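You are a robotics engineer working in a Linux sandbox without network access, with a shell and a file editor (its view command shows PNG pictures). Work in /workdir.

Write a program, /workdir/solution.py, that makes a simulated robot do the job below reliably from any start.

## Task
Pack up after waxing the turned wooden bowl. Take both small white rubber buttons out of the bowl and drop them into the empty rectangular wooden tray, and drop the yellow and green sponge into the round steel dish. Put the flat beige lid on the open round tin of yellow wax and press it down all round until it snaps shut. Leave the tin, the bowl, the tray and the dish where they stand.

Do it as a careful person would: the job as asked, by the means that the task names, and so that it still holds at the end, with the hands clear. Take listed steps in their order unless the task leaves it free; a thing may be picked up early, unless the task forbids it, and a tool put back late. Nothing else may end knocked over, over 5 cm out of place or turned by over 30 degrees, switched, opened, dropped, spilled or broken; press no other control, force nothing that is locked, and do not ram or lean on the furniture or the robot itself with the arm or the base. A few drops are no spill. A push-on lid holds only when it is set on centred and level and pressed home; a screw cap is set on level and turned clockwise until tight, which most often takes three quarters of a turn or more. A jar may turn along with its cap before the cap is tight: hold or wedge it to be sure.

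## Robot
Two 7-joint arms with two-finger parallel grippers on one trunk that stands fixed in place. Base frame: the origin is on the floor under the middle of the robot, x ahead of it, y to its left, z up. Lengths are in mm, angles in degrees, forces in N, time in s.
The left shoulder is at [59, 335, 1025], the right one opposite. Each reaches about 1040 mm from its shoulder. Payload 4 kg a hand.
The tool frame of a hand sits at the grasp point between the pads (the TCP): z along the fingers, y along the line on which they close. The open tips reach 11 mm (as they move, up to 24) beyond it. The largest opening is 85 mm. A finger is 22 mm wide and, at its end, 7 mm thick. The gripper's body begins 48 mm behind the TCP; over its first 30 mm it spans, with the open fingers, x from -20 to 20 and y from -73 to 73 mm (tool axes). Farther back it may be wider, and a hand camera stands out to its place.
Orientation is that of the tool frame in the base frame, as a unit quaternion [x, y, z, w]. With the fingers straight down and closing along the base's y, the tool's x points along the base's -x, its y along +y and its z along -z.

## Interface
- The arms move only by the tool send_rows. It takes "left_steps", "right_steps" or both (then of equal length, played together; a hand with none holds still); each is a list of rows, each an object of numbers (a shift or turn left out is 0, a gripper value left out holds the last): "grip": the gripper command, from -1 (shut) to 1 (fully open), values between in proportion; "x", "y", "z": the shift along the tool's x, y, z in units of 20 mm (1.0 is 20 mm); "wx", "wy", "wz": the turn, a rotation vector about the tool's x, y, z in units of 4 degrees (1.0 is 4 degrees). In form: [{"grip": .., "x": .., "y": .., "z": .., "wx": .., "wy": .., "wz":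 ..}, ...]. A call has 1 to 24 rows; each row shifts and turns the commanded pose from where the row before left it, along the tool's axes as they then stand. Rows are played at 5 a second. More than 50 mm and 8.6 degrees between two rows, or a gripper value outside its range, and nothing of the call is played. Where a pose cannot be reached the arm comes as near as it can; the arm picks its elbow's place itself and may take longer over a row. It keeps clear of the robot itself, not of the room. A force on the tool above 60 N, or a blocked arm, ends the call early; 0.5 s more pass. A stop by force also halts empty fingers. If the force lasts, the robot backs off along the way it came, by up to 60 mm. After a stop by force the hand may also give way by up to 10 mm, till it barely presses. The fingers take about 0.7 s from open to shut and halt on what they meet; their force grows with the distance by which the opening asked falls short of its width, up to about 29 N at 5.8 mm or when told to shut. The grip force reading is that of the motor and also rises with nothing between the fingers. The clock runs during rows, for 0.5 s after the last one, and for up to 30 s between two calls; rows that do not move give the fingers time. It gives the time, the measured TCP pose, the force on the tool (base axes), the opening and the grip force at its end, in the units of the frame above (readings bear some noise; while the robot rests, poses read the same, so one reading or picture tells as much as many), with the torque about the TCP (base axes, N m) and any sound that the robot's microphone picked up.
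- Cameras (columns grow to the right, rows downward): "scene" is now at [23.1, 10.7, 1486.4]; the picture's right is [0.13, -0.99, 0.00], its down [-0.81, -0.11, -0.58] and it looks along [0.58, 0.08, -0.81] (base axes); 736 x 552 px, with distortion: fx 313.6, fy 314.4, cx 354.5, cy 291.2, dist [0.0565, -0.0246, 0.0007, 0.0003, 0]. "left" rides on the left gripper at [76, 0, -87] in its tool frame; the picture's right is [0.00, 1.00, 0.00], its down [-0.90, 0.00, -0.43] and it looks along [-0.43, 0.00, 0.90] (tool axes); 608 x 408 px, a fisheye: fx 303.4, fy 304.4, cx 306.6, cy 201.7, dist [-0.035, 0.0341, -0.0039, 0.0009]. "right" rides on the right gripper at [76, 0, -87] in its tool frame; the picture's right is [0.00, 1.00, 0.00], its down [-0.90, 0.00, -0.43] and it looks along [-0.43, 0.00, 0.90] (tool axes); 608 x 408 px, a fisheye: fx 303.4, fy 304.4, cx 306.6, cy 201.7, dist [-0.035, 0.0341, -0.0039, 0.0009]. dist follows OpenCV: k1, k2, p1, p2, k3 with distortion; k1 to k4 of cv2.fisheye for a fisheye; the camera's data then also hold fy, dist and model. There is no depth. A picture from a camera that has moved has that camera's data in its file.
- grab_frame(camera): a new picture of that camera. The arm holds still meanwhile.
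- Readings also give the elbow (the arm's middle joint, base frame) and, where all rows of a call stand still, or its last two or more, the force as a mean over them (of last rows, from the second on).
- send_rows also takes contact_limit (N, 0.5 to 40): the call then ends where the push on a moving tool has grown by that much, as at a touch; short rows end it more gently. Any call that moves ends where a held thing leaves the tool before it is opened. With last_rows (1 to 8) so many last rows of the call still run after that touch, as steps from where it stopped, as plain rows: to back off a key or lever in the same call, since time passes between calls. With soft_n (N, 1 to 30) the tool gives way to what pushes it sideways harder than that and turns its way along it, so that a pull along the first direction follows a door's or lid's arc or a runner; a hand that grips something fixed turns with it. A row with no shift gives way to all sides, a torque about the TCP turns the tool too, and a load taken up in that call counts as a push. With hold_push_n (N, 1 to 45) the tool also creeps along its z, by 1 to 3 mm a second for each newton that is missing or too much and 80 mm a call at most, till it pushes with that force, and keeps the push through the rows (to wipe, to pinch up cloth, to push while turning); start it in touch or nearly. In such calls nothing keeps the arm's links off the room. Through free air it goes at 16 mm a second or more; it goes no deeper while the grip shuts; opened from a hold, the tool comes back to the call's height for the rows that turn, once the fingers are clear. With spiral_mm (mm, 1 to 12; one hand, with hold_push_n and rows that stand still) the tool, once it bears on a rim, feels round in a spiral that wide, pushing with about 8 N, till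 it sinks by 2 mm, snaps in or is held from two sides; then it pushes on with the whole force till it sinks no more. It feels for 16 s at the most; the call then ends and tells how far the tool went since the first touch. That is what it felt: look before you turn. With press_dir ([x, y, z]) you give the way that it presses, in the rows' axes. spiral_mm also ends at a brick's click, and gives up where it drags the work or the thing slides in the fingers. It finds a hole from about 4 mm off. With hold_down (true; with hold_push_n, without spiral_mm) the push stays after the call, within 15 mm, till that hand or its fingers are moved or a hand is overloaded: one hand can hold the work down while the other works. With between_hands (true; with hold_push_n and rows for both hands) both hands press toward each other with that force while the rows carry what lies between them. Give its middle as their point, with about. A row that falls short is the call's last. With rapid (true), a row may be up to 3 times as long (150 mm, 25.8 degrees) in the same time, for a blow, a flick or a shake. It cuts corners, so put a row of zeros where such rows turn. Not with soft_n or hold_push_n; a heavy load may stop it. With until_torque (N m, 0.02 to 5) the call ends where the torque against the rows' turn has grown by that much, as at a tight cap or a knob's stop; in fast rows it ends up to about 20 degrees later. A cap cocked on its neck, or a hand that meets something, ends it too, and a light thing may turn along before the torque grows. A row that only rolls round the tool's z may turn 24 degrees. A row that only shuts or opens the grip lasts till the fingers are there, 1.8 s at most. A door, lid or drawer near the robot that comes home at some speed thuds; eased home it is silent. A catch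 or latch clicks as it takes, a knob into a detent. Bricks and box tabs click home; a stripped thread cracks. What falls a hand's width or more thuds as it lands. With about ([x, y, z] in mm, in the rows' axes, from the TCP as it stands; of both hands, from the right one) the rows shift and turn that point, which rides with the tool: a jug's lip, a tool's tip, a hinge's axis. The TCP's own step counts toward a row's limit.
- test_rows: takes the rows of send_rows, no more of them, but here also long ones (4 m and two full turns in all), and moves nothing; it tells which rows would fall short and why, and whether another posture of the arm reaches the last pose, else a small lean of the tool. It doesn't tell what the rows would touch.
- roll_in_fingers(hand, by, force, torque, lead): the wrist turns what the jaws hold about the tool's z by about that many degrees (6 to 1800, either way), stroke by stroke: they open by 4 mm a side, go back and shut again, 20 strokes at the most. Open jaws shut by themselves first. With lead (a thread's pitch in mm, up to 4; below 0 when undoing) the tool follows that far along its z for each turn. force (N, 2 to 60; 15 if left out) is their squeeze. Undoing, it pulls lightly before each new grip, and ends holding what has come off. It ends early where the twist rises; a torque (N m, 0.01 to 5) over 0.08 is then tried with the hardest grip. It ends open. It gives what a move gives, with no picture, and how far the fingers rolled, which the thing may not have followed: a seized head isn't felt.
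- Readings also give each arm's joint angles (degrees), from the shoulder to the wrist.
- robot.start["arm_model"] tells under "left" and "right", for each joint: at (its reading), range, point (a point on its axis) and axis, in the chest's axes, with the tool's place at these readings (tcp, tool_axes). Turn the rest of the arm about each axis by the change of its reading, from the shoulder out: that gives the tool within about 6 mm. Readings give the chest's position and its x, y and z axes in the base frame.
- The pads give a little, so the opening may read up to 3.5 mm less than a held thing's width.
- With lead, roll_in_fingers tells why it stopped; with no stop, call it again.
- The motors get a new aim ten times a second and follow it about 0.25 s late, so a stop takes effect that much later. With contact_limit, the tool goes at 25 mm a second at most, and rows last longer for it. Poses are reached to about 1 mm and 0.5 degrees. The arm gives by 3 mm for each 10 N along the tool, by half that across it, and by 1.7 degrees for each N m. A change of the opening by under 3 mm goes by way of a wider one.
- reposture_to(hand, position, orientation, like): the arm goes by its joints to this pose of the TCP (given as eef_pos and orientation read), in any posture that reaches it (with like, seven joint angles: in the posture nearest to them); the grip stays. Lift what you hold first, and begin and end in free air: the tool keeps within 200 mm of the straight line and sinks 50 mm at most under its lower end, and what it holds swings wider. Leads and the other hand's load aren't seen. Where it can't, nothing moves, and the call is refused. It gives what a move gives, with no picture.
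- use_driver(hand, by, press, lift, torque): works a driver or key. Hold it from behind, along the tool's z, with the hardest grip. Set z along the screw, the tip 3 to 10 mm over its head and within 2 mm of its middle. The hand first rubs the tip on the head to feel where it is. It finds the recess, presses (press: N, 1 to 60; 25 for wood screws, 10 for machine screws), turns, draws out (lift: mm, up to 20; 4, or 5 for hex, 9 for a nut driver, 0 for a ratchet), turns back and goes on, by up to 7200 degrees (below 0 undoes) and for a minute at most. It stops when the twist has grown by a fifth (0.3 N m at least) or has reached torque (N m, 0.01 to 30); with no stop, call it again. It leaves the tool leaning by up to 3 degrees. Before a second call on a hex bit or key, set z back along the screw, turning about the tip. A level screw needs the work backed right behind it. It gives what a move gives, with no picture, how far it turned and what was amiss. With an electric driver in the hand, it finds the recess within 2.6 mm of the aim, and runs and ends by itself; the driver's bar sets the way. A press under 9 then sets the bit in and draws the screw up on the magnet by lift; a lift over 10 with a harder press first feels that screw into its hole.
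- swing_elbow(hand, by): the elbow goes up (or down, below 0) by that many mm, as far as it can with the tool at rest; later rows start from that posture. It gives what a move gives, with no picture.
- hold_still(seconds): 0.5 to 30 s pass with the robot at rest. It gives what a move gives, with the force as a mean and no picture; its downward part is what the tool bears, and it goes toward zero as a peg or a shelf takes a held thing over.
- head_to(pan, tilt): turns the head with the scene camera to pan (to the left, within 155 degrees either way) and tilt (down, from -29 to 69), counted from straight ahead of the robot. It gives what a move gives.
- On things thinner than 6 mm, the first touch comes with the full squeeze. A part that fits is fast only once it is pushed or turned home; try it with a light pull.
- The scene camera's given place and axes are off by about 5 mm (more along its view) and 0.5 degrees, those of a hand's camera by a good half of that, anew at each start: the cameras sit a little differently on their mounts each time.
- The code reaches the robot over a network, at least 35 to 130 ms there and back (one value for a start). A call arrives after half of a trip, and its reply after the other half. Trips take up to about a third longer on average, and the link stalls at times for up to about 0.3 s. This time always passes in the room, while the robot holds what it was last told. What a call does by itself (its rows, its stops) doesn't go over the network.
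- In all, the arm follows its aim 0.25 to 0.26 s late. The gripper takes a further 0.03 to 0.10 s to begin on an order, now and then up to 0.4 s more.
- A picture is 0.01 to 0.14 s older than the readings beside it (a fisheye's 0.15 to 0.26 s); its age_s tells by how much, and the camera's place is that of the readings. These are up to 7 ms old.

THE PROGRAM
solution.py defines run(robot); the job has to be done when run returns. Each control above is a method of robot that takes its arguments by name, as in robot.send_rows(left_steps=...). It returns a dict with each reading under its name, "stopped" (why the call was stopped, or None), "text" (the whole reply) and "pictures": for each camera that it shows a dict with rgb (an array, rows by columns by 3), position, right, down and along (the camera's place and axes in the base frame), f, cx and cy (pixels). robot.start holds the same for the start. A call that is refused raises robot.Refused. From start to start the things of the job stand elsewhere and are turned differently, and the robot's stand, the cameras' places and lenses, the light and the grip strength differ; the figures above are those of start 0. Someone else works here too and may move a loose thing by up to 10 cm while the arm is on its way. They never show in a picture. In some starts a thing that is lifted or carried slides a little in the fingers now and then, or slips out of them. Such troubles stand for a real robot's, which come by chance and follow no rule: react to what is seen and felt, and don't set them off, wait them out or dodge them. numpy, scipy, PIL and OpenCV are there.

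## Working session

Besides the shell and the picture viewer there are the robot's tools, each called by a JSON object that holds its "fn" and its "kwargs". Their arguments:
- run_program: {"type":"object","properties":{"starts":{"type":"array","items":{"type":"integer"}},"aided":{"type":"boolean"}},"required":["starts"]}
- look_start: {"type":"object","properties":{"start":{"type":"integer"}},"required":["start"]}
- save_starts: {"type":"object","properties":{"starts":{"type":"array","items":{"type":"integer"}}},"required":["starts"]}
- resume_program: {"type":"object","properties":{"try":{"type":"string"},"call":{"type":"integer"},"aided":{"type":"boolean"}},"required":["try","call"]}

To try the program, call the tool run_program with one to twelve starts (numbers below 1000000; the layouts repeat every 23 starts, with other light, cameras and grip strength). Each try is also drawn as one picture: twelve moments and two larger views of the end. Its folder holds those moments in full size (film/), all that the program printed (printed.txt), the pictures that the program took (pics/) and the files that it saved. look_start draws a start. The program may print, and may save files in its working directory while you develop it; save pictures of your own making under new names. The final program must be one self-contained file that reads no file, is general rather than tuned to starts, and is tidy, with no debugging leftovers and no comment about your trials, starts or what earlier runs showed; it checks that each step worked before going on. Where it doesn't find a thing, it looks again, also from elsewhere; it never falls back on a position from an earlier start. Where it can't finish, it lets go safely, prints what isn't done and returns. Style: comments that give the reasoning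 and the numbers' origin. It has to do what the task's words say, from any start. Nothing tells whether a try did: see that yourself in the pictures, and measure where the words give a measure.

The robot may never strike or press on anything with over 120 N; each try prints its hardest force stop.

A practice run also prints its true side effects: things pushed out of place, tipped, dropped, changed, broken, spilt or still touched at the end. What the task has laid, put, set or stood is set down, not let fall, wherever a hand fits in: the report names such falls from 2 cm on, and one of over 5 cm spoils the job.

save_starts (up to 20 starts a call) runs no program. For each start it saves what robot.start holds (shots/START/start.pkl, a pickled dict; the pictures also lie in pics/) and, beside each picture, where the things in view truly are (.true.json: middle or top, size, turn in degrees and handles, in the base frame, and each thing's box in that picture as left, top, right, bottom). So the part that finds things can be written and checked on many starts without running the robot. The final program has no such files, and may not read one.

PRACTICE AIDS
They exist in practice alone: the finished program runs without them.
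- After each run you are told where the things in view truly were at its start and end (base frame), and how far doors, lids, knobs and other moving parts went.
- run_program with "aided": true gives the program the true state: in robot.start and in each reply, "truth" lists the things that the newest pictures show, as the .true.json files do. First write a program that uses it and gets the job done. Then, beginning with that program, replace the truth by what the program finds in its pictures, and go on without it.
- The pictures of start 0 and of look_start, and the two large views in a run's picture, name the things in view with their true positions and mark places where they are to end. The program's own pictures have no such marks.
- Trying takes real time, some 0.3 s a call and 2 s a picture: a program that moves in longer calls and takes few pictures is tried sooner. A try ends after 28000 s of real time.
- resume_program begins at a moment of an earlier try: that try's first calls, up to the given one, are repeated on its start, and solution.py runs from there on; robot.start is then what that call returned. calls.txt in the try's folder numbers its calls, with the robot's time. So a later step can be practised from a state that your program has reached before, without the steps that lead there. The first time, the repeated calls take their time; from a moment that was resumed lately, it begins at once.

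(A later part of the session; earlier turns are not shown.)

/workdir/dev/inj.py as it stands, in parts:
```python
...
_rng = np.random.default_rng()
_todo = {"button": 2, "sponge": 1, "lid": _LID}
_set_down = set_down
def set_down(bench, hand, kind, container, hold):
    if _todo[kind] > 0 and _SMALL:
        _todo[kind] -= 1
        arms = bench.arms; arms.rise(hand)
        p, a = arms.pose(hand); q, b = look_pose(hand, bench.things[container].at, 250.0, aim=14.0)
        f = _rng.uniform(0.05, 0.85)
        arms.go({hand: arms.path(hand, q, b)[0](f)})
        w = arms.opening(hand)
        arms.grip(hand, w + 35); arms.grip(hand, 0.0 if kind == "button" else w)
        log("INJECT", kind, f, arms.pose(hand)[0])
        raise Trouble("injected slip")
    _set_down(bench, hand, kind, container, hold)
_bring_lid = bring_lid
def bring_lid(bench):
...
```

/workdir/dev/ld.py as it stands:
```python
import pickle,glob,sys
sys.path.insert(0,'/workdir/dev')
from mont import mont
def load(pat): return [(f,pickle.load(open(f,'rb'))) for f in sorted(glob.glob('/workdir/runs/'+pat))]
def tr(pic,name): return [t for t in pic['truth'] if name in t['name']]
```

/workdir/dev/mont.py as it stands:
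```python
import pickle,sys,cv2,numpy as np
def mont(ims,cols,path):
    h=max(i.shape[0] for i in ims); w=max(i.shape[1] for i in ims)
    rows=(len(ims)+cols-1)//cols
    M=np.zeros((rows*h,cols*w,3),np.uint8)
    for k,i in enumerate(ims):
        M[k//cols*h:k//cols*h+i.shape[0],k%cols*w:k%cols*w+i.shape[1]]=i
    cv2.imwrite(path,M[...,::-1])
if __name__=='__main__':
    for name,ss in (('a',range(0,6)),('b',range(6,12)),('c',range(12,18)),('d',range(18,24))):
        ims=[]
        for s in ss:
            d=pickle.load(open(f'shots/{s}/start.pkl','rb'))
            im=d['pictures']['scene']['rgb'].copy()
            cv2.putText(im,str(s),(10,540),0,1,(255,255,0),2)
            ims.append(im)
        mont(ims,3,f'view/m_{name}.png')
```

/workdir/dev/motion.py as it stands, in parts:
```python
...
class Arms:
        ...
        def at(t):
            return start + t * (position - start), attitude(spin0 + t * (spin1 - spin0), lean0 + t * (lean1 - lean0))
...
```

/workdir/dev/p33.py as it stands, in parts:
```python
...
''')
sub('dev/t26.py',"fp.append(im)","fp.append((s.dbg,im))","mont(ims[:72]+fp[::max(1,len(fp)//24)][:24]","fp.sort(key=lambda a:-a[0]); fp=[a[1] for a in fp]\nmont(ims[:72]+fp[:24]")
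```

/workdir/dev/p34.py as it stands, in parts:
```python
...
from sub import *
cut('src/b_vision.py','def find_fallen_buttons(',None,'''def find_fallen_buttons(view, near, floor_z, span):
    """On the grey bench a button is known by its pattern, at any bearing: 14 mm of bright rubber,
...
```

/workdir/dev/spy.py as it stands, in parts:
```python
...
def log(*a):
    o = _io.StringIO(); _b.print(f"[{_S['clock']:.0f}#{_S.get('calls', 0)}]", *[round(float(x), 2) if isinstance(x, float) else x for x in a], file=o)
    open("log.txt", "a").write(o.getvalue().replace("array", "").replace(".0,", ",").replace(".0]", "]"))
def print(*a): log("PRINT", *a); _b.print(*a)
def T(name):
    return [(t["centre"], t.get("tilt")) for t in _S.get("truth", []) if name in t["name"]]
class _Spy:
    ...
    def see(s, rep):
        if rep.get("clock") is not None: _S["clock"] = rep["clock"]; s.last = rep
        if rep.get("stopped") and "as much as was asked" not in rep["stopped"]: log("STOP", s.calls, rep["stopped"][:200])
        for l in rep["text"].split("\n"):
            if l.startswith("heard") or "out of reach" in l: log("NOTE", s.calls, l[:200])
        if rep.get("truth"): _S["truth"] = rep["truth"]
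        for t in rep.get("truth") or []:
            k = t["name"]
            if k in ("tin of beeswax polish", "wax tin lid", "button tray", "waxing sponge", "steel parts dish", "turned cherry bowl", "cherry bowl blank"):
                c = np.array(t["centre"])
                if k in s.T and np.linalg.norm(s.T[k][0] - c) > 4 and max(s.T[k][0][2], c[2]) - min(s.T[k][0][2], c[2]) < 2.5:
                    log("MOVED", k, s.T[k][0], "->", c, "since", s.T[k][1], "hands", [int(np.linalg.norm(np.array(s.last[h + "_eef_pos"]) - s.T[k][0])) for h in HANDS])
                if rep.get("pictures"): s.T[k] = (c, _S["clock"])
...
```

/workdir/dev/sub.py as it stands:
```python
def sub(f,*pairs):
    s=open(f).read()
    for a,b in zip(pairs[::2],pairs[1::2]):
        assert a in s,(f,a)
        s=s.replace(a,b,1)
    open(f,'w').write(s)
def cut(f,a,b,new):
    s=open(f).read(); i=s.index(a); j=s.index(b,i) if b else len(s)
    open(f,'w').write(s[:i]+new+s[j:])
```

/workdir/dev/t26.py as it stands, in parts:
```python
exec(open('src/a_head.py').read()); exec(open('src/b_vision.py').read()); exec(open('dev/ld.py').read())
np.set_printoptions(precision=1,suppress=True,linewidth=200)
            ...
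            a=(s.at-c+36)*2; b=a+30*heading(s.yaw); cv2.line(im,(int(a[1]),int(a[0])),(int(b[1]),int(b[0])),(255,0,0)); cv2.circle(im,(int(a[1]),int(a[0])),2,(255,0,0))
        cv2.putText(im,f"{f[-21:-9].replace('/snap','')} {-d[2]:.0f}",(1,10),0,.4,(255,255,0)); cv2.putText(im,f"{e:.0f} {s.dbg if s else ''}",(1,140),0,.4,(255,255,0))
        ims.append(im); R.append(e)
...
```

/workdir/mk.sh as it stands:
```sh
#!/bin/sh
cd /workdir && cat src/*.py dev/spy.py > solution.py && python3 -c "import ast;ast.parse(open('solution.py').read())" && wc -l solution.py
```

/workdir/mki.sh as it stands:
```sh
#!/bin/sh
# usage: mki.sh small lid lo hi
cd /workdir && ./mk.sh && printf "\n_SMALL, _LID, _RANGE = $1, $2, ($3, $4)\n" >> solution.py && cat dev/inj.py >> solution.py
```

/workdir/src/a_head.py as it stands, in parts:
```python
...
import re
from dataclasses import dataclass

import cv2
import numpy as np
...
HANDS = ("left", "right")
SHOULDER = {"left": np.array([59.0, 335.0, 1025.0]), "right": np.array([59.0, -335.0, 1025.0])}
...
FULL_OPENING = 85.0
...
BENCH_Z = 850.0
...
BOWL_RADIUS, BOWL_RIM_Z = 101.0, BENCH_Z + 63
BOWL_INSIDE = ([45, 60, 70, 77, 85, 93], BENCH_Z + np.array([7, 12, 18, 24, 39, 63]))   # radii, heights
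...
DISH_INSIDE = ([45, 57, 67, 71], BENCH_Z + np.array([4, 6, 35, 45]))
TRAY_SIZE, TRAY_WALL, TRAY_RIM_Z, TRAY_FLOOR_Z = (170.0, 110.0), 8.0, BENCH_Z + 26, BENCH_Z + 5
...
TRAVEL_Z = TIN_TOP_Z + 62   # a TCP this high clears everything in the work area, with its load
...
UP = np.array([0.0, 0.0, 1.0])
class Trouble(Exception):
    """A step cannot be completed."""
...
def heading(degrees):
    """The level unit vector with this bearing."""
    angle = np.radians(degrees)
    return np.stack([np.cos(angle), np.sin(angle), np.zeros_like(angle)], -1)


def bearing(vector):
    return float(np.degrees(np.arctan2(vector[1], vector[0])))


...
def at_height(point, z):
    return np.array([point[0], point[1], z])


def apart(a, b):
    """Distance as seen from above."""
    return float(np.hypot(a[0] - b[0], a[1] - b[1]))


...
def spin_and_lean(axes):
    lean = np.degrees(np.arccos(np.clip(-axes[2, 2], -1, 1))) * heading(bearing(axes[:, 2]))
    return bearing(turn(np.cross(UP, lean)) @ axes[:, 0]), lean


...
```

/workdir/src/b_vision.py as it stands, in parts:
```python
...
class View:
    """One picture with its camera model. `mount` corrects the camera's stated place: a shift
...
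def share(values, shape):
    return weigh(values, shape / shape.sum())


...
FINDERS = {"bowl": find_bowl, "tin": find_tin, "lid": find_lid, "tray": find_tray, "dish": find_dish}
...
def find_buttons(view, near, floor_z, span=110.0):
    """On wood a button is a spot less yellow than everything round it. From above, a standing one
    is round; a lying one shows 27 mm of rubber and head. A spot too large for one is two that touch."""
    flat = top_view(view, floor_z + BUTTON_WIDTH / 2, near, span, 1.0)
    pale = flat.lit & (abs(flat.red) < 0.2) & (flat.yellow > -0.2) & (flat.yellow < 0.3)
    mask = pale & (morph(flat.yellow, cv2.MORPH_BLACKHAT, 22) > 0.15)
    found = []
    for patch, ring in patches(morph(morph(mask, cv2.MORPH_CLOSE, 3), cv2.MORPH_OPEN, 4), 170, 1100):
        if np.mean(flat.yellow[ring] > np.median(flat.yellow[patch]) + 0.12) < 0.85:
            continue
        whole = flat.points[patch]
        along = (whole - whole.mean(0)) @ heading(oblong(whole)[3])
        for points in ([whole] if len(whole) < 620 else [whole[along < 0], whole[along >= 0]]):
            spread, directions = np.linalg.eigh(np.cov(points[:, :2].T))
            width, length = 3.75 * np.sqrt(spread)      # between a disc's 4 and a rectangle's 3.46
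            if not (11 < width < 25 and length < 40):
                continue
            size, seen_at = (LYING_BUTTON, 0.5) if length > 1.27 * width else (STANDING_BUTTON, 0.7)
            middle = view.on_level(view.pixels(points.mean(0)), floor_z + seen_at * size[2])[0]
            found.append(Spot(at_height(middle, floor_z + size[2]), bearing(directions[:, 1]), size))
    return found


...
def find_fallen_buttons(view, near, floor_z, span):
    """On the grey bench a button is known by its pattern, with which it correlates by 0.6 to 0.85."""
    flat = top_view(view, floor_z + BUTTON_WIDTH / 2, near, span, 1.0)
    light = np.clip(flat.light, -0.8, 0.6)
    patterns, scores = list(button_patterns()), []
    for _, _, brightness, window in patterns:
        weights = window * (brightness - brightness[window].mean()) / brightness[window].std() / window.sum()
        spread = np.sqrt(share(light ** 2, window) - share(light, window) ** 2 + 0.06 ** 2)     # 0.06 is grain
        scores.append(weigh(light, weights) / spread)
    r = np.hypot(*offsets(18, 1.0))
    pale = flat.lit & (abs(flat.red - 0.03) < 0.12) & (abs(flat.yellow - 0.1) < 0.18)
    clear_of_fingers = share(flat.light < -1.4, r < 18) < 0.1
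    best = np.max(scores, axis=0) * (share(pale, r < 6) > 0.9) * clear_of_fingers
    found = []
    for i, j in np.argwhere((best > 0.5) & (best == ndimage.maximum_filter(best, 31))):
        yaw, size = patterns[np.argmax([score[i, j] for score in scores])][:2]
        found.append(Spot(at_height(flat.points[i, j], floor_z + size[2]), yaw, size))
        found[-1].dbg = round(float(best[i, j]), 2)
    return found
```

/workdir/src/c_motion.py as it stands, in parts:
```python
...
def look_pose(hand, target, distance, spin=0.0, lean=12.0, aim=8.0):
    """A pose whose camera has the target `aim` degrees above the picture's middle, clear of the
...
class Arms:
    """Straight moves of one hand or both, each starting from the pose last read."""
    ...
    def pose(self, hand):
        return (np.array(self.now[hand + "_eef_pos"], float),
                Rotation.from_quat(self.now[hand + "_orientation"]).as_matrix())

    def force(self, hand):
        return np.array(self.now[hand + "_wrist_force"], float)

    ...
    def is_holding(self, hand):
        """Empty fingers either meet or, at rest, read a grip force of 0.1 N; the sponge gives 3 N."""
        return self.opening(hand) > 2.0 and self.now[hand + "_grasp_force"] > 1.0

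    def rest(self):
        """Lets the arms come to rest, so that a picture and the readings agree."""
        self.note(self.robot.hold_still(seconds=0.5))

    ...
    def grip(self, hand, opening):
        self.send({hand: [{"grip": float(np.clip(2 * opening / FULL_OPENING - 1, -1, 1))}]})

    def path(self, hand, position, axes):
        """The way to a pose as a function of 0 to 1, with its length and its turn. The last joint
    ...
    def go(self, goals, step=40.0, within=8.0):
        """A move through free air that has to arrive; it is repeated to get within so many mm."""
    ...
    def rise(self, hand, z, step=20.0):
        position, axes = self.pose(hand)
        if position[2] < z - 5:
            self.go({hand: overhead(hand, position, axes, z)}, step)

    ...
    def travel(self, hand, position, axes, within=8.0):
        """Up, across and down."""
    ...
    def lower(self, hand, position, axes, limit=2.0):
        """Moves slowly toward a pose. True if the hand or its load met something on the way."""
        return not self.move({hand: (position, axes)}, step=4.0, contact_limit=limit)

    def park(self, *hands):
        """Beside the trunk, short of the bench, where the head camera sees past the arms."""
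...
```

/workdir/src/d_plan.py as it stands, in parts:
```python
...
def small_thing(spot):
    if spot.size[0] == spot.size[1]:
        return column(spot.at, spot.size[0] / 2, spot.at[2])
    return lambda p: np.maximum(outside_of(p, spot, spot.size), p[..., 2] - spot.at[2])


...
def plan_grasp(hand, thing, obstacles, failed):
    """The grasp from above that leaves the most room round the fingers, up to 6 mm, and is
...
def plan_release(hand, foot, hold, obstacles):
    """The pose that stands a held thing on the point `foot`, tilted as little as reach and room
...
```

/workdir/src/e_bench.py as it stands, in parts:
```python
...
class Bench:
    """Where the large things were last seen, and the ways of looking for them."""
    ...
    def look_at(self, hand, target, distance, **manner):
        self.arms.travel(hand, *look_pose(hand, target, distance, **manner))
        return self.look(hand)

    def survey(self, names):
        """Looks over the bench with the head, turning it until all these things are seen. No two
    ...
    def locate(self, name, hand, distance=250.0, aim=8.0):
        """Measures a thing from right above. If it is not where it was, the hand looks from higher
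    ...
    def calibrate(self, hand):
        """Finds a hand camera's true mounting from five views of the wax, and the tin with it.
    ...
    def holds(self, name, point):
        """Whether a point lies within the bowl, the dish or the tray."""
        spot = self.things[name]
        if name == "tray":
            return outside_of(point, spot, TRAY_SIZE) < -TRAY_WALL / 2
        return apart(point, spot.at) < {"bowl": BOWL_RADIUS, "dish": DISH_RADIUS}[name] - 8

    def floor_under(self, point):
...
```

```bash
cd /workdir && cat > src/f_small.py <<'EOF'


# ================================ The buttons and the sponge ================================

@dataclass(frozen=True)
class Kind:
    """One sort of small thing, and how it is handled."""
    name: str
    count: int
    container: str
    hand: str
    find: Callable
    find_fallen: Callable
    squeezed_to: float      # of its width; 0 is the full grip
    carry_z: float          # the TCP's height on the way
    look_from: float        # the camera's distance from the container before setting it down


# A button that falls bounces far, so it is carried just over the bowl's rim. The sponge has to
# pass the tin, and the full grip would crush it flat.
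BUTTONS = Kind("button", 2, "tray", "left", find_buttons, find_fallen_buttons, 0.0, BOWL_RIM_Z + 57, 195.0)
SPONGE = Kind("sponge", 1, "dish", "right", find_sponge, find_sponge, 0.5, TRAVEL_Z, 250.0)
FLOORS = {"bowl": BOWL_INSIDE[1][0], "dish": DISH_INSIDE[1][0], "tray": TRAY_FLOOR_Z}
APPROACH = 62.0         # the bowl's depth and a margin: so far above its goal a hand slows down


@dataclass
class Hold:
    """A thing in the fingers: the opening that frees it, its foot and its upright in tool axes,
    and the pose in which it was taken."""
    opening: float
    foot: np.ndarray
    up: np.ndarray
    taken_at: tuple


def contents(bench, view, kind, container):
    found = kind.find(view, bench.things[container].at, FLOORS[container])
    return [thing for thing in found if bench.holds(container, thing.at)]


def look_into(bench, hand, container):
    """Looks straight down into a container, and gives the small things in it by kind."""
    bench.arms.rise(hand, TRAVEL_Z)
    bench.arms.grip(hand, FULL_OPENING)
    bench.locate(container, hand)
    view = bench.look_at(hand, at_height(bench.things[container].at, FLOORS[container] + 25), 190.0, aim=None)
    return {kind: contents(bench, view, kind, container) for kind in (BUTTONS, SPONGE)}


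def look_for_stray(bench, kind, lost_at):
    """Searches the bench for a fallen thing, in a ring of views round the place where it was lost
    (a button rolls 10 cm and more). A find has to show again from right above and from a step
    aside, which a lamp's gleam on the floor does not. Gives it, followed by its neighbours."""
    bowl = bench.things["bowl"].at
    back = bowl[0] + 60      # tall tools stand further back

    def strays(near, floor_z, distance=200.0, span=70.0, aside=0.0):
        view = bench.look_at(kind.hand, near + aside * heading(bearing(near - bowl)), distance, aim=None)
        found = [thing for thing in kind.find_fallen(view, near, floor_z, span) if thing.at[0] < back
                 and apart(thing.at, SHOULDER[kind.hand]) < 900 and not bench.holds(kind.container, thing.at)]
        return sorted(found, key=lambda thing: apart(thing.at, near))

    for shift in [np.zeros(3), *(170.0 * heading(np.arange(0.0, 360.0, 60.0)))]:
        middle = at_height(lost_at + shift, BENCH_Z)
        middle[0] = np.clip(middle[0], back - 260, back - 20)
        if apart(middle, SHOULDER[kind.hand]) > 860:
            continue
        for find in strays(middle, BENCH_Z, 320.0, 160.0):
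            floor_z = bench.floor_under(find.at)
            above = strays(find.at, floor_z)
            log("  find", find.at, above and (above[0].at, above[0].size))
            if above and apart(above[0].at, find.at) < 30:
                if any(apart(thing.at, above[0].at) < 15 for thing in strays(above[0].at, floor_z, aside=40.0)):
                    return above
    return []


def pick_up(bench, kind, choices, neighbours, failed):
    """Takes the easiest of these things. `failed` lists the closing lines of the grasps that have
    gone wrong since the last good one."""
    arms, hand = bench.arms, kind.hand
    plans = []
    for thing in choices:
        obstacles = bench.obstacles() + [small_thing(other) for other in neighbours if other is not thing]
        plans.append((*plan_grasp(hand, thing, obstacles, failed), thing))
    position, axes, width, opening, thing = max(plans, key=lambda plan: plan[0])[1:]
    log("plan", position, spin_and_lean(axes), opening, thing.at, thing.size, T("gripping"), T("sponge"))
    failed.append(bearing(axes[:, 1]))
    arms.grip(hand, opening)
    arms.travel(hand, position + APPROACH * UP, axes, within=1.5)
    arms.lower(hand, position, axes)
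    log("at", arms.pose(hand)[0] - position, arms.force(hand))
    if arms.pose(hand)[0][2] > position[2] + thing.size[2] / 2:
        raise Trouble("the fingers met something on the way down")
    arms.grip(hand, kind.squeezed_to * width)
    log("gripped", arms.opening(hand), arms.now[hand + "_grasp_force"], arms.force(hand))
    # A hard thing has to read its own width: more would be a container's wall caught along with it.
    fits = kind.squeezed_to > 0 or any(abs(arms.opening(hand) - side) < 3.5 for side in thing.size)
    if not (arms.is_holding(hand) and fits):
        arms.grip(hand, opening)
        raise Trouble("the fingers did not close on it")
    failed.clear()
    position, axes = arms.pose(hand)
    foot = thing.at - thing.size[2] * UP
    return Hold(max(width, arms.opening(hand)) + 14, axes.T @ (foot - position), axes.T @ UP, (position, axes))


def set_down(bench, kind, hold):
    """Lowers the held thing until it touches its container's floor, and only then lets go."""
    arms, hand, container = bench.arms, kind.hand, kind.container
    touched_early = None
    for _ in range(3):
        view = bench.locate(container, hand, kind.look_from, aim=14.0)
        if not arms.is_holding(hand):
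            raise Trouble("it slipped out")
        spot = bench.things[container]
        foot = at_height(spot.at, FLOORS[container])
        if kind.count > 1:      # one to each half, so that they do not meet
            there = contents(bench, view, kind, container)
            foot = max((foot + along * heading(spot.yaw) for along in (-30.0, 30.0)),
                       key=lambda point: min([apart(point, other.at) for other in there], default=0.0))
        position, axes = plan_release(hand, foot, hold, bench.obstacles())
        arms.travel(hand, position + APPROACH * UP, axes, within=3.0)
        arms.lower(hand, position - 10 * UP, axes)
        log("set", arms.pose(hand)[0] - position, spin_and_lean(axes), arms.opening(hand), arms.now[hand + "_grasp_force"])
        # An early touch is the rim of a container that was moved, or else the thing has slid
        # down in the fingers: a second look tells which.
        if arms.pose(hand)[0][2] < position[2] + 13 or touched_early is not None and apart(touched_early, foot) < 6:
            arms.grip(hand, hold.opening)
            return
        touched_early = foot
    raise Trouble(f"the floor of the {container} cannot be reached")


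def deliver(bench, kind, hold):
    """Takes a held thing to its container. If that fails and the thing is still held, it is set
    down where it came from."""
    arms, hand = bench.arms, kind.hand
    arms.travel_z = kind.carry_z
    try:
        set_down(bench, kind, hold)
    except Trouble:
        arms.rest()
        if arms.is_holding(hand):
            position, axes = hold.taken_at
            arms.travel(hand, position + APPROACH * UP, axes, within=3.0)
            arms.lower(hand, position, axes)
            arms.grip(hand, hold.opening)
        raise
    finally:
        arms.travel_z = TRAVEL_Z


def put_away(bench, kind):
    """Moves things of one kind until the hand camera sees all of them in their container."""
    def count_there():
        return len(look_into(bench, kind.hand, kind.container)[kind])

    moved, arrived, failed = 0, 0, []
    places = []     # where a missing thing may lie, the likeliest last
    for _ in range(kind.count + 7):
        try:
            seen = look_into(bench, kind.hand, "bowl")
            choices, neighbours = seen[kind], seen[BUTTONS] + seen[SPONGE]
            if not choices:
                if arrived >= kind.count or count_there() >= kind.count:
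                    return
                places = places or [bench.things[kind.container].at, bench.things["bowl"].at]
            while places and not choices:
                neighbours = look_for_stray(bench, kind, places.pop())
                choices = neighbours[:1]
            if not choices:
                break
            deliver(bench, kind, pick_up(bench, kind, choices, neighbours, failed))
            moved, arrived = moved + 1, count_there()
            log("there", arrived, T("gripping"), T("sponge"))
            if min(moved, arrived) >= kind.count:
                return
        except Trouble as trouble:
            print(f"Trying again with the {kind.name}: {trouble}.")
            places = places or [bench.things[name].at for name in (kind.container, "bowl") if name in bench.things]
            places.append(bench.arms.pose(kind.hand)[0])
    raise Trouble(f"not every {kind.name} was seen there")
EOF
cat > src/z_run.py <<'EOF'


# ================================ The job ================================

def look_over_bench(bench):
    bench.arms.park(*HANDS)
    bench.survey(FINDERS)


def clear_buttons(bench):
    bench.arms.park("right")
    bench.calibrate("left")
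    put_away(bench, BUTTONS)


def clear_sponge(bench):
    bench.arms.park("left")
    bench.calibrate("right")
    put_away(bench, SPONGE)


def take_hands_away(bench):
    bench.arms.park(*HANDS)


def run(robot):
    """A step that fails is begun afresh once. The later steps do not depend on it, so they are
    done even if it fails again."""
    bench = Bench(Arms(robot))
    steps = {"look over the bench": look_over_bench, "put both buttons into the tray": clear_buttons,
             "put the sponge into the dish": clear_sponge, "close the tin": close_tin,
             "take the hands away": take_hands_away}
    for name, step in steps.items():
        for verdict in ("Beginning afresh", "Not done"):
            try:
                step(bench)
                break
            except (Trouble, robot.Refused) as trouble:
                print(f"{verdict}: {name} ({trouble}).")
EOF
python3 - <<'EOF'
import sys; sys.path.insert(0,'dev')
from sub import *
sub('src/a_head.py','from dataclasses import dataclass\n','from dataclasses import dataclass\nfrom typing import Callable\n')
cut('dev/inj.py','def set_down','_bring_lid = ','''def set_down(bench, kind, hold):
    if _todo[kind.name] > 0 and _SMALL:
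        _todo[kind.name] -= 1
        hand = kind.hand
        arms = bench.arms; arms.rise(hand, arms.travel_z)
        p, a = arms.pose(hand); q, b = look_pose(hand, bench.things[kind.container].at, kind.look_from, aim=14.0)
        f = _rng.uniform(0.05, 0.85)
        arms.go({hand: arms.path(hand, q, b)[0](f)})
        w = arms.opening(hand)
        arms.grip(hand, w + 35); arms.grip(hand, 0.0 if kind.name == "button" else w)
        log("INJECT", kind.name, f, arms.pose(hand)[0])
        raise Trouble("injected slip")
    _set_down(bench, kind, hold)
''')
sub('dev/t26.py',"cv2.putText(im,f\"{e:.0f} {s.dbg if s else ''}\"","cv2.putText(im,f\"{e:.0f} {(s.dbg,int(s.size[2]),int(c[2]-850)) if s else ''}\"")
EOF
./mk.sh; time python3 dev/t26.py '034_start3[468]/snap_[012]*left.pkl' '032*/snap*left.pkl'
```

```text
1437 solution.py
68 missed 2 >5mm 15 false 191
real	3m37.441s
user	3m32.205s
sys	0m4.456s
```

View /workdir/view/a.png

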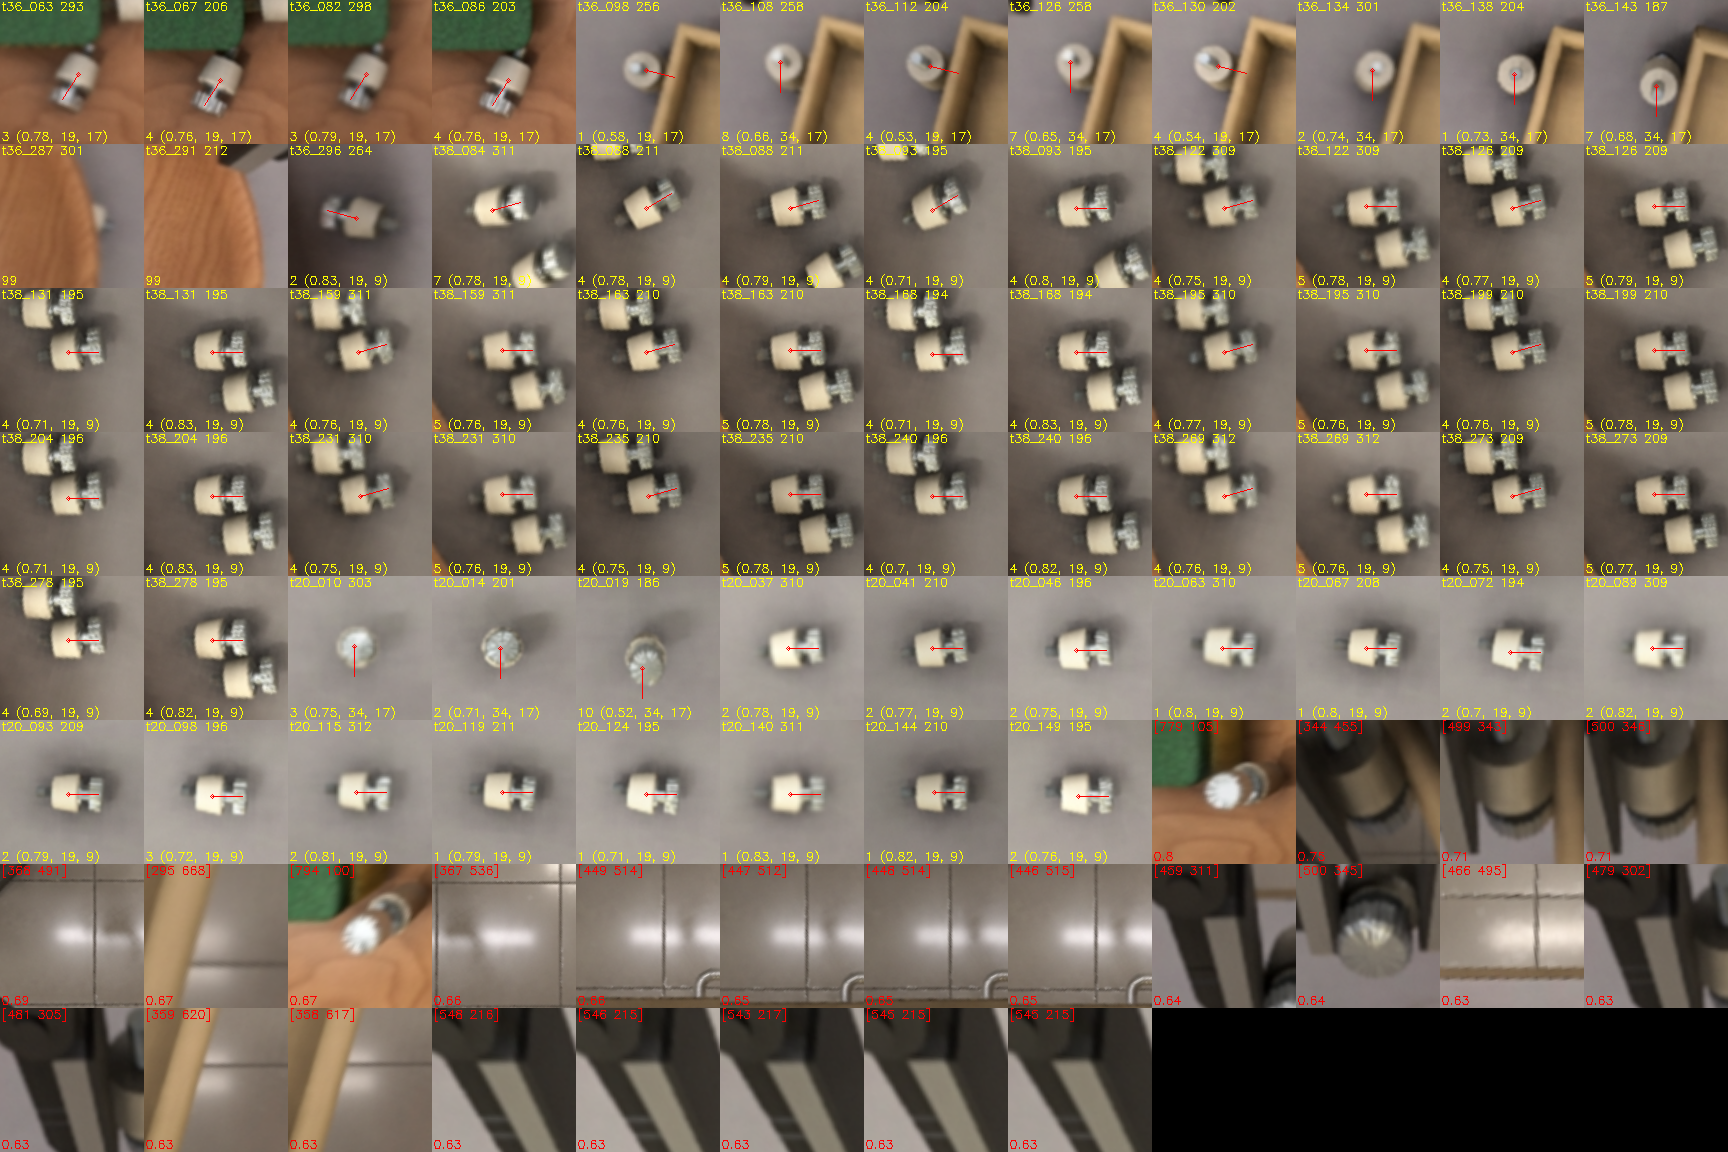

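```bash
cd /workdir && python3 - <<'EOF'
import sys; sys.path.insert(0,'dev')
from sub import *
sub('src/b_vision.py','clear_of_fingers = share(flat.light < -1.4, r < 18) < 0.1','clear_of_fingers = share(~flat.lit, r < 18) < 0.15')
EOF
cat > dev/t31.py <<'EOF'
exec(open('src/a_head.py').read()); SRC=open('src/b_vision.py').read(); exec(SRC); exec(open('dev/ld.py').read())
from multiprocessing import Pool
F={}
for th in (0.85,0.75,0.65):
    g=dict(globals()); exec(SRC.replace('+ 0.12) < 0.85','+ 0.12) < %g'%th),g); F[th]=g['find_buttons']
def one(f):
    p=pickle.load(open(f,'rb'))
    if not p.get('truth'): return []
    v=View(p); out=[]
    B=[np.array(t['centre'],float) for t in tr(p,'gripping')]
    for name,fz,rad in (('turned cherry',857.,93),('button tray',855.,100)):
        t=tr(p,name)
        if not t: continue
        c=np.array(t[0]['centre'],float)
        if apart(v.eye,c)>15 or abs(v.eye[2]-fz-215)>12: continue
        def inside(q):
            if name[0]=='t': return apart(q,c)<rad
            y=t[0].get('yaw',t[0].get('turn',0)); return True if y is None else apart(q,c)<rad
        real=[b for b in B if inside(b)]
        for th,fn in F.items():
            got=[s for s in fn(v,c,fz) if inside(s.at)]
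            out.append((name,th,len(real),sum(all(apart(b,s.at)>12 for s in got) for b in real),sum(all(apart(b,s.at)>12 for b in real) for s in got),f[14:]))
    return out
fs=sorted(glob.glob('/workdir/runs/02[5-9]*/snap*left.pkl')+glob.glob('/workdir/runs/03*/snap*left.pkl'))
with Pool(4) as P: R=[r for o in P.map(one,fs,50) for r in o]
for name in ('turned cherry','button tray'):
    for th in F:
        a=[r for r in R if r[:2]==(name,th)]
        print(name,th,len(a),'real',sum(r[2] for r in a),'missed',[r[5][:-9] for r in a if r[3]][:8],sum(r[3] for r in a),'false',[r[5][:-9] for r in a if r[4]][:8],sum(r[4] for r in a))
EOF
nproc; time python3 dev/t31.py
```

```text
2
turned cherry 0.85 105 real 94 missed ['034_start39/snap_050'] 1 false [] 0
turned cherry 0.75 105 real 94 missed [] 0 false [] 0
turned cherry 0.65 105 real 94 missed [] 0 false [] 0
button tray 0.85 85 real 98 missed ['034_start36/snap_261', '034_start37/snap_127'] 2 false ['030_start25/snap_079'] 1
button tray 0.75 85 real 98 missed ['034_start36/snap_261'] 1 false ['030_start25/snap_079'] 1
button tray 0.65 85 real 98 missed ['034_start36/snap_261'] 1 false ['030_start25/snap_079', '033_start32/snap_090'] 2
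real	0m23.408s
user	0m38.651s
sys	0m5.551s
```

```bash
cd /workdir && sed -i 's/+ 0.12) < 0.85:/+ 0.12) < 0.75:/' src/b_vision.py && ./mki.sh 1 0 0 1
```

```text
1437 solution.py
```

{"fn": "run_program", "kwargs": {"starts": [35,34,36,37,38,39], "aided": true}}

```text
start 35: the program ran to its end; ended at 459 s after 326 calls; force stops 0; side effects: none; picture: runs/035_start35/film.png
truly, at the start (base frame, mm): tin of beeswax polish middle [634.0, -201.0, 927.0], turned -138.0 degrees; rubber gripping button middle [728.0, 80.0, 874.0], turned -90.0 degrees; button tray middle [616.0, 362.0, 863.0], turned -82.0 degrees; rubber gripping button middle [772.0, 80.0, 874.0], turned -90.0 degrees; waxing sponge middle [750.0, 32.0, 870.0]; steel parts dish middle [836.0, -154.0, 873.0], turned -1.0 degrees; drilled plywood strip middle [600.0, -650.0, 858.0], turned -90.0 degrees
truly, at the end (base frame, mm): tin of beeswax polish middle [629.0, -204.0, 927.0], turned -138.0 degrees; rubber gripping button middle [612.0, 392.0, 872.0], turned 24.0 degrees; button tray middle [616.0, 362.0, 863.0], turned -82.0 degrees; rubber gripping button middle [626.0, 333.0, 864.0], turned 80.0 degrees; waxing sponge middle [828.0, -156.0, 867.0]; steel parts dish middle [836.0, -154.0, 873.0], turned -1.0 degrees; drilled plywood strip middle [600.0, -650.0, 858.0], turned -90.0 degrees
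truly, parts that move: tool drawer slides from 0 (shut) to 330 (open) mm: 0 at the start, 0 to 0 on the way, 0 at the end; third plywood jaw slides from 0 (shut) to 18 (open) mm: 0 at the start, 0 to 0 on the way, 0 at the end; fourth plywood jaw slides from 0 (shut) to 18 (open) mm: -0 at the start, -0 to -0 on the way, -0 at the end; press ram slides from 0 (shut) to 29 (open) mm: 0 at the start, 0 to 0 on the way, 0 at the end; second plywood jaw slides from 0 (shut) to 18 (open) mm: 0 at the start, 0 to 0 on the way, 0 at the end; first plywood jaw slides from 0 (shut) to 18 (open) mm: 0 at the start, 0 to 0 on the way, 0 at the end; fixings drawer slides from 0 (shut) to 330 (open) mm: 0 at the start, 0 to 0 on the way, 0 at the end; drill stop button slides from 0 (shut) to 3 (open) mm: -0 at the start, -0 to -0 on the way, -0 at the end
Trying again with the button: injected slip.
Trying again with the button: injected slip.
Trying again with the sponge: injected slip.

start 34: the program ran to its end; ended at 873 s after 742 calls; force stops 0; side effects: none; picture: runs/035_start34/film.png
truly, at the start (base frame, mm): tin of beeswax polish middle [611.0, -138.0, 927.0], turned 85.0 degrees; rubber gripping button middle [728.0, 130.0, 874.0], turned -90.0 degrees; button tray middle [596.0, 416.0, 863.0], turned 106.0 degrees; rubber gripping button middle [772.0, 130.0, 874.0], turned -90.0 degrees; waxing sponge middle [750.0, 82.0, 870.0]; steel parts dish middle [812.0, -180.0, 873.0], turned 84.0 degrees; cherry bowl blank middle [630.0, -150.0, 882.0], turned -90.0 degrees; wax tin lid middle [580.0, -340.0, 855.0], turned -90.0 degrees; turned cherry bowl middle [750.0, 100.0, 882.0], turned -90.0 degrees
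truly, at the end (base frame, mm): tin of beeswax polish middle [614.0, -137.0, 927.0], turned 86.0 degrees; rubber gripping button middle [695.0, 193.0, 867.0], turned -136.0 degrees; button tray middle [596.0, 416.0, 863.0], turned 106.0 degrees; rubber gripping button middle [602.0, 385.0, 872.0], turned -159.0 degrees; waxing sponge middle [810.0, -183.0, 867.0]; steel parts dish middle [812.0, -180.0, 873.0], turned 84.0 degrees; drilled plywood strip middle [600.0, -600.0, 858.0], turned -90.0 degrees
truly, parts that move: tool drawer slides from 0 (shut) to 330 (open) mm: 0 at the start, 0 to 0 on the way, 0 at the end; third plywood jaw slides from 0 (shut) to 18 (open) mm: 0 at the start, 0 to 0 on the way, 0 at the end; fourth plywood jaw slides from 0 (shut) to 18 (open) mm: -0 at the start, -0 to -0 on the way, -0 at the end; second plywood jaw slides from 0 (shut) to 18 (open) mm: 0 at the start, 0 to 0 on the way, 0 at the end; first plywood jaw slides from 0 (shut) to 18 (open) mm: 0 at the start, 0 to 0 on the way, 0 at the end; fixings drawer slides from 0 (shut) to 330 (open) mm: 0 at the start, 0 to 0 on the way, 0 at the end; drill stop button slides from 0 (shut) to 3 (open) mm: -0 at the start, -0 to -0 on the way, -0 at the end; drill spindle turns from 0 (shut) to 360 (open) degrees: 0 at the start, 0 to 0 on the way, 0 at the end
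Trying again with the button: injected slip.
Trying again with the button: injected slip.
Beginning afresh: put both buttons into the tray (not every button was seen there).
Not done: put both buttons into the tray (not every button was seen there).
Trying again with the sponge: injected slip.

start 36: the program ran to its end; ended at 456 s after 327 calls; force stops 0; side effects: none; picture: runs/035_start36/film.png
truly, at the start (base frame, mm): tin of beeswax polish middle [555.0, -150.0, 927.0], turned -90.0 degrees; rubber gripping button middle [678.0, 130.0, 874.0], turned -90.0 degrees; button tray middle [627.0, 354.0, 863.0], turned -104.0 degrees; rubber gripping button middle [722.0, 130.0, 874.0], turned -90.0 degrees; waxing sponge middle [700.0, 82.0, 870.0]; steel parts dish middle [780.0, -170.0, 873.0], turned -90.0 degrees; cherry bowl blank middle [580.0, -150.0, 882.0], turned -90.0 degrees; wax tin lid middle [530.0, -340.0, 855.0], turned -90.0 degrees; turned cherry bowl middle [700.0, 100.0, 882.0], turned -90.0 degrees; drilled plywood strip middle [735.0, -400.0, 858.0], turned -94.0 degrees
truly, at the end (base frame, mm): tin of beeswax polish middle [586.0, -164.0, 927.0], turned -89.0 degrees; rubber gripping button middle [636.0, 386.0, 872.0], turned -98.0 degrees; button tray middle [627.0, 354.0, 863.0], turned -104.0 degrees; rubber gripping button middle [646.0, 295.0, 864.0], turned -172.0 degrees; waxing sponge middle [782.0, -170.0, 867.0]; steel parts dish middle [780.0, -170.0, 873.0], turned -90.0 degrees; drilled plywood strip middle [550.0, -600.0, 858.0], turned -90.0 degrees
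truly, parts that move: tool drawer slides from 0 (shut) to 330 (open) mm: 0 at the start, 0 to 0 on the way, 0 at the end; third plywood jaw slides from 0 (shut) to 18 (open) mm: 0 at the start, 0 to 0 on the way, 0 at the end; fourth plywood jaw slides from 0 (shut) to 18 (open) mm: -0 at the start, -0 to -0 on the way, -0 at the end; press ram slides from 0 (shut) to 29 (open) mm: 0 at the start, 0 to 0 on the way, 0 at the end; second plywood jaw slides from 0 (shut) to 18 (open) mm: 0 at the start, 0 to 0 on the way, 0 at the end; fixings drawer slides from 0 (shut) to 330 (open) mm: 0 at the start, 0 to 0 on the way, 0 at the end; drill table slides from 0 (shut) to 32 (open) mm: 0 at the start, 0 to 0 on the way, 0 at the end; drill spindle turns from 0 (shut) to 360 (open) degrees: 0 at the start, 0 to 0 on the way, 0 at the end
Trying again with the button: injected slip.
Trying again with the button: injected slip.
Trying again with the sponge: injected slip.

start 37: the program ran to its end; ended at 547 s after 403 calls; force stops 0; side effects: none; picture: runs/035_start37/film.png
truly, at the start (base frame, mm): tin of beeswax polish middle [702.0, -111.0, 927.0], turned -176.0 degrees; rubber gripping button middle [778.0, 180.0, 874.0], turned -90.0 degrees; button tray middle [584.0, 462.0, 863.0], turned 78.0 degrees; rubber gripping button middle [822.0, 180.0, 874.0], turned -90.0 degrees; waxing sponge middle [800.0, 132.0, 870.0]; steel parts dish middle [887.0, -175.0, 873.0], turned -2.0 degrees; cherry bowl blank middle [680.0, -100.0, 882.0], turned -90.0 degrees; wax tin lid middle [630.0, -290.0, 855.0], turned -90.0 degrees
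truly, at the end (base frame, mm): tin of beeswax polish middle [698.0, -110.0, 927.0], turned -176.0 degrees; rubber gripping button middle [577.0, 433.0, 864.0], turned -3.0 degrees; button tray middle [585.0, 462.0, 863.0], turned 78.0 degrees; rubber gripping button middle [588.0, 493.0, 872.0], turned -28.0 degrees; waxing sponge middle [881.0, -172.0, 867.0]; steel parts dish middle [887.0, -175.0, 873.0], turned -2.0 degrees; drilled plywood strip middle [650.0, -550.0, 858.0], turned -90.0 degrees
truly, parts that move: tool drawer slides from 0 (shut) to 330 (open) mm: 0 at the start, 0 to 0 on the way, 0 at the end; third plywood jaw slides from 0 (shut) to 18 (open) mm: 0 at the start, 0 to 0 on the way, 0 at the end; fourth plywood jaw slides from 0 (shut) to 18 (open) mm: -0 at the start, -0 to -0 on the way, -0 at the end; press ram slides from 0 (shut) to 29 (open) mm: 0 at the start, 0 to 0 on the way, 0 at the end; second plywood jaw slides from 0 (shut) to 18 (open) mm: 0 at the start, 0 to 0 on the way, 0 at the end; first plywood jaw slides from 0 (shut) to 18 (open) mm: 0 at the start, 0 to 0 on the way, 0 at the end; fixings drawer slides from 0 (shut) to 330 (open) mm: 0 at the start, 0 to 0 on the way, 0 at the end; drill stop button slides from 0 (shut) to 3 (open) mm: -0 at the start, -0 to -0 on the way, -0 at the end
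Trying again with the button: injected slip.
Trying again with the button: injected slip.
Trying again with the button: a move ended early: stopped in row 5 (left hand): the held thing left the tool; the commanded pose is now the measured one.
Trying again with the sponge: injected slip.

start 38: the program ran to its end; ended at 705 s after 624 calls; force stops 0; side effects: none; picture: runs/035_start38/film.png
truly, at the start (base frame, mm): tin of beeswax polish middle [643.0, -189.0, 927.0], turned -22.0 degrees; rubber gripping button middle [728.0, 80.0, 874.0], turned -90.0 degrees; button tray middle [556.0, 371.0, 863.0], turned 45.0 degrees; rubber gripping button middle [772.0, 80.0, 874.0], turned -90.0 degrees; waxing sponge middle [750.0, 32.0, 870.0]; steel parts dish middle [823.0, -231.0, 873.0], turned 14.0 degrees; drilled plywood strip middle [600.0, -650.0, 858.0], turned -90.0 degrees
truly, at the end (base frame, mm): tin of beeswax polish middle [641.0, -187.0, 927.0], turned -22.0 degrees; rubber gripping button middle [579.0, 393.0, 864.0], turned -69.0 degrees; button tray middle [556.0, 371.0, 863.0], turned 45.0 degrees; rubber gripping button middle [533.0, 349.0, 864.0], turned -5.0 degrees; waxing sponge middle [712.0, -126.0, 873.0]; steel parts dish middle [823.0, -231.0, 873.0], turned 14.0 degrees; drilled plywood strip middle [600.0, -650.0, 858.0], turned -90.0 degrees
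truly, parts that move: tool drawer slides from 0 (shut) to 330 (open) mm: 0 at the start, 0 to 0 on the way, 0 at the end; third plywood jaw slides from 0 (shut) to 18 (open) mm: 0 at the start, 0 to 0 on the way, 0 at the end; fourth plywood jaw slides from 0 (shut) to 18 (open) mm: -0 at the start, -0 to -0 on the way, -0 at the end; second plywood jaw slides from 0 (shut) to 18 (open) mm: 0 at the start, 0 to 0 on the way, 0 at the end; first plywood jaw slides from 0 (shut) to 18 (open) mm: 0 at the start, 0 to 0 on the way, 0 at the end; fixings drawer slides from 0 (shut) to 330 (open) mm: 0 at the start, 0 to 0 on the way, 0 at the end; drill stop button slides from 0 (shut) to 3 (open) mm: -0 at the start, -0 to -0 on the way, -0 at the end; press ram slides from 0 (shut) to 29 (open) mm: 0 at the start, 0 to 0 on the way, 0 at the end
Trying again with the button: injected slip.
Trying again with the button: injected slip.
Trying again with the sponge: injected slip.
Beginning afresh: put the sponge into the dish (not every sponge was seen there).
Not done: put the sponge into the dish (not every sponge was seen there).

start 39: the program ran to its end; ended at 506 s after 362 calls; force stops 0; side effects: none; picture: runs/035_start39/film.png
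truly, at the start (base frame, mm): tin of beeswax polish middle [644.0, -158.0, 927.0], turned 164.0 degrees; rubber gripping button middle [728.0, 130.0, 874.0], turned -90.0 degrees; button tray middle [589.0, 441.0, 863.0], turned -93.0 degrees; rubber gripping button middle [772.0, 130.0, 874.0], turned -90.0 degrees; waxing sponge middle [750.0, 82.0, 870.0]; steel parts dish middle [819.0, -153.0, 873.0], turned 13.0 degrees; drilled plywood strip middle [600.0, -600.0, 858.0], turned -90.0 degrees; wax tin lid middle [580.0, -340.0, 855.0], turned -90.0 degrees
truly, at the end (base frame, mm): tin of beeswax polish middle [642.0, -157.0, 927.0], turned 165.0 degrees; rubber gripping button middle [589.0, 413.0, 865.0], turned -84.0 degrees; button tray middle [590.0, 441.0, 863.0], turned -93.0 degrees; rubber gripping button middle [592.0, 469.0, 864.0], turned -70.0 degrees; waxing sponge middle [822.0, -156.0, 877.0]; steel parts dish middle [819.0, -153.0, 873.0], turned 13.0 degrees; drilled plywood strip middle [600.0, -600.0, 858.0], turned -90.0 degrees
truly, parts that move: tool drawer slides from 0 (shut) to 330 (open) mm: 0 at the start, 0 to 0 on the way, 0 at the end; third plywood jaw slides from 0 (shut) to 18 (open) mm: 0 at the start, 0 to 0 on the way, 0 at the end; fourth plywood jaw slides from 0 (shut) to 18 (open) mm: -0 at the start, -0 to -0 on the way, -0 at the end; press ram slides from 0 (shut) to 29 (open) mm: 0 at the start, 0 to 0 on the way, 0 at the end; second plywood jaw slides from 0 (shut) to 18 (open) mm: 0 at the start, 0 to 0 on the way, 0 at the end; first plywood jaw slides from 0 (shut) to 18 (open) mm: 0 at the start, 0 to 0 on the way, 0 at the end; fixings drawer slides from 0 (shut) to 330 (open) mm: 0 at the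 start, 0 to 0 on the way, 0 at the end; drill stop button slides from 0 (shut) to 3 (open) mm: -0 at the start, -0 to -0 on the way, -0 at the end
Trying again with the button: injected slip.
Trying again with the button: injected slip.
Trying again with the sponge: injected slip.
```

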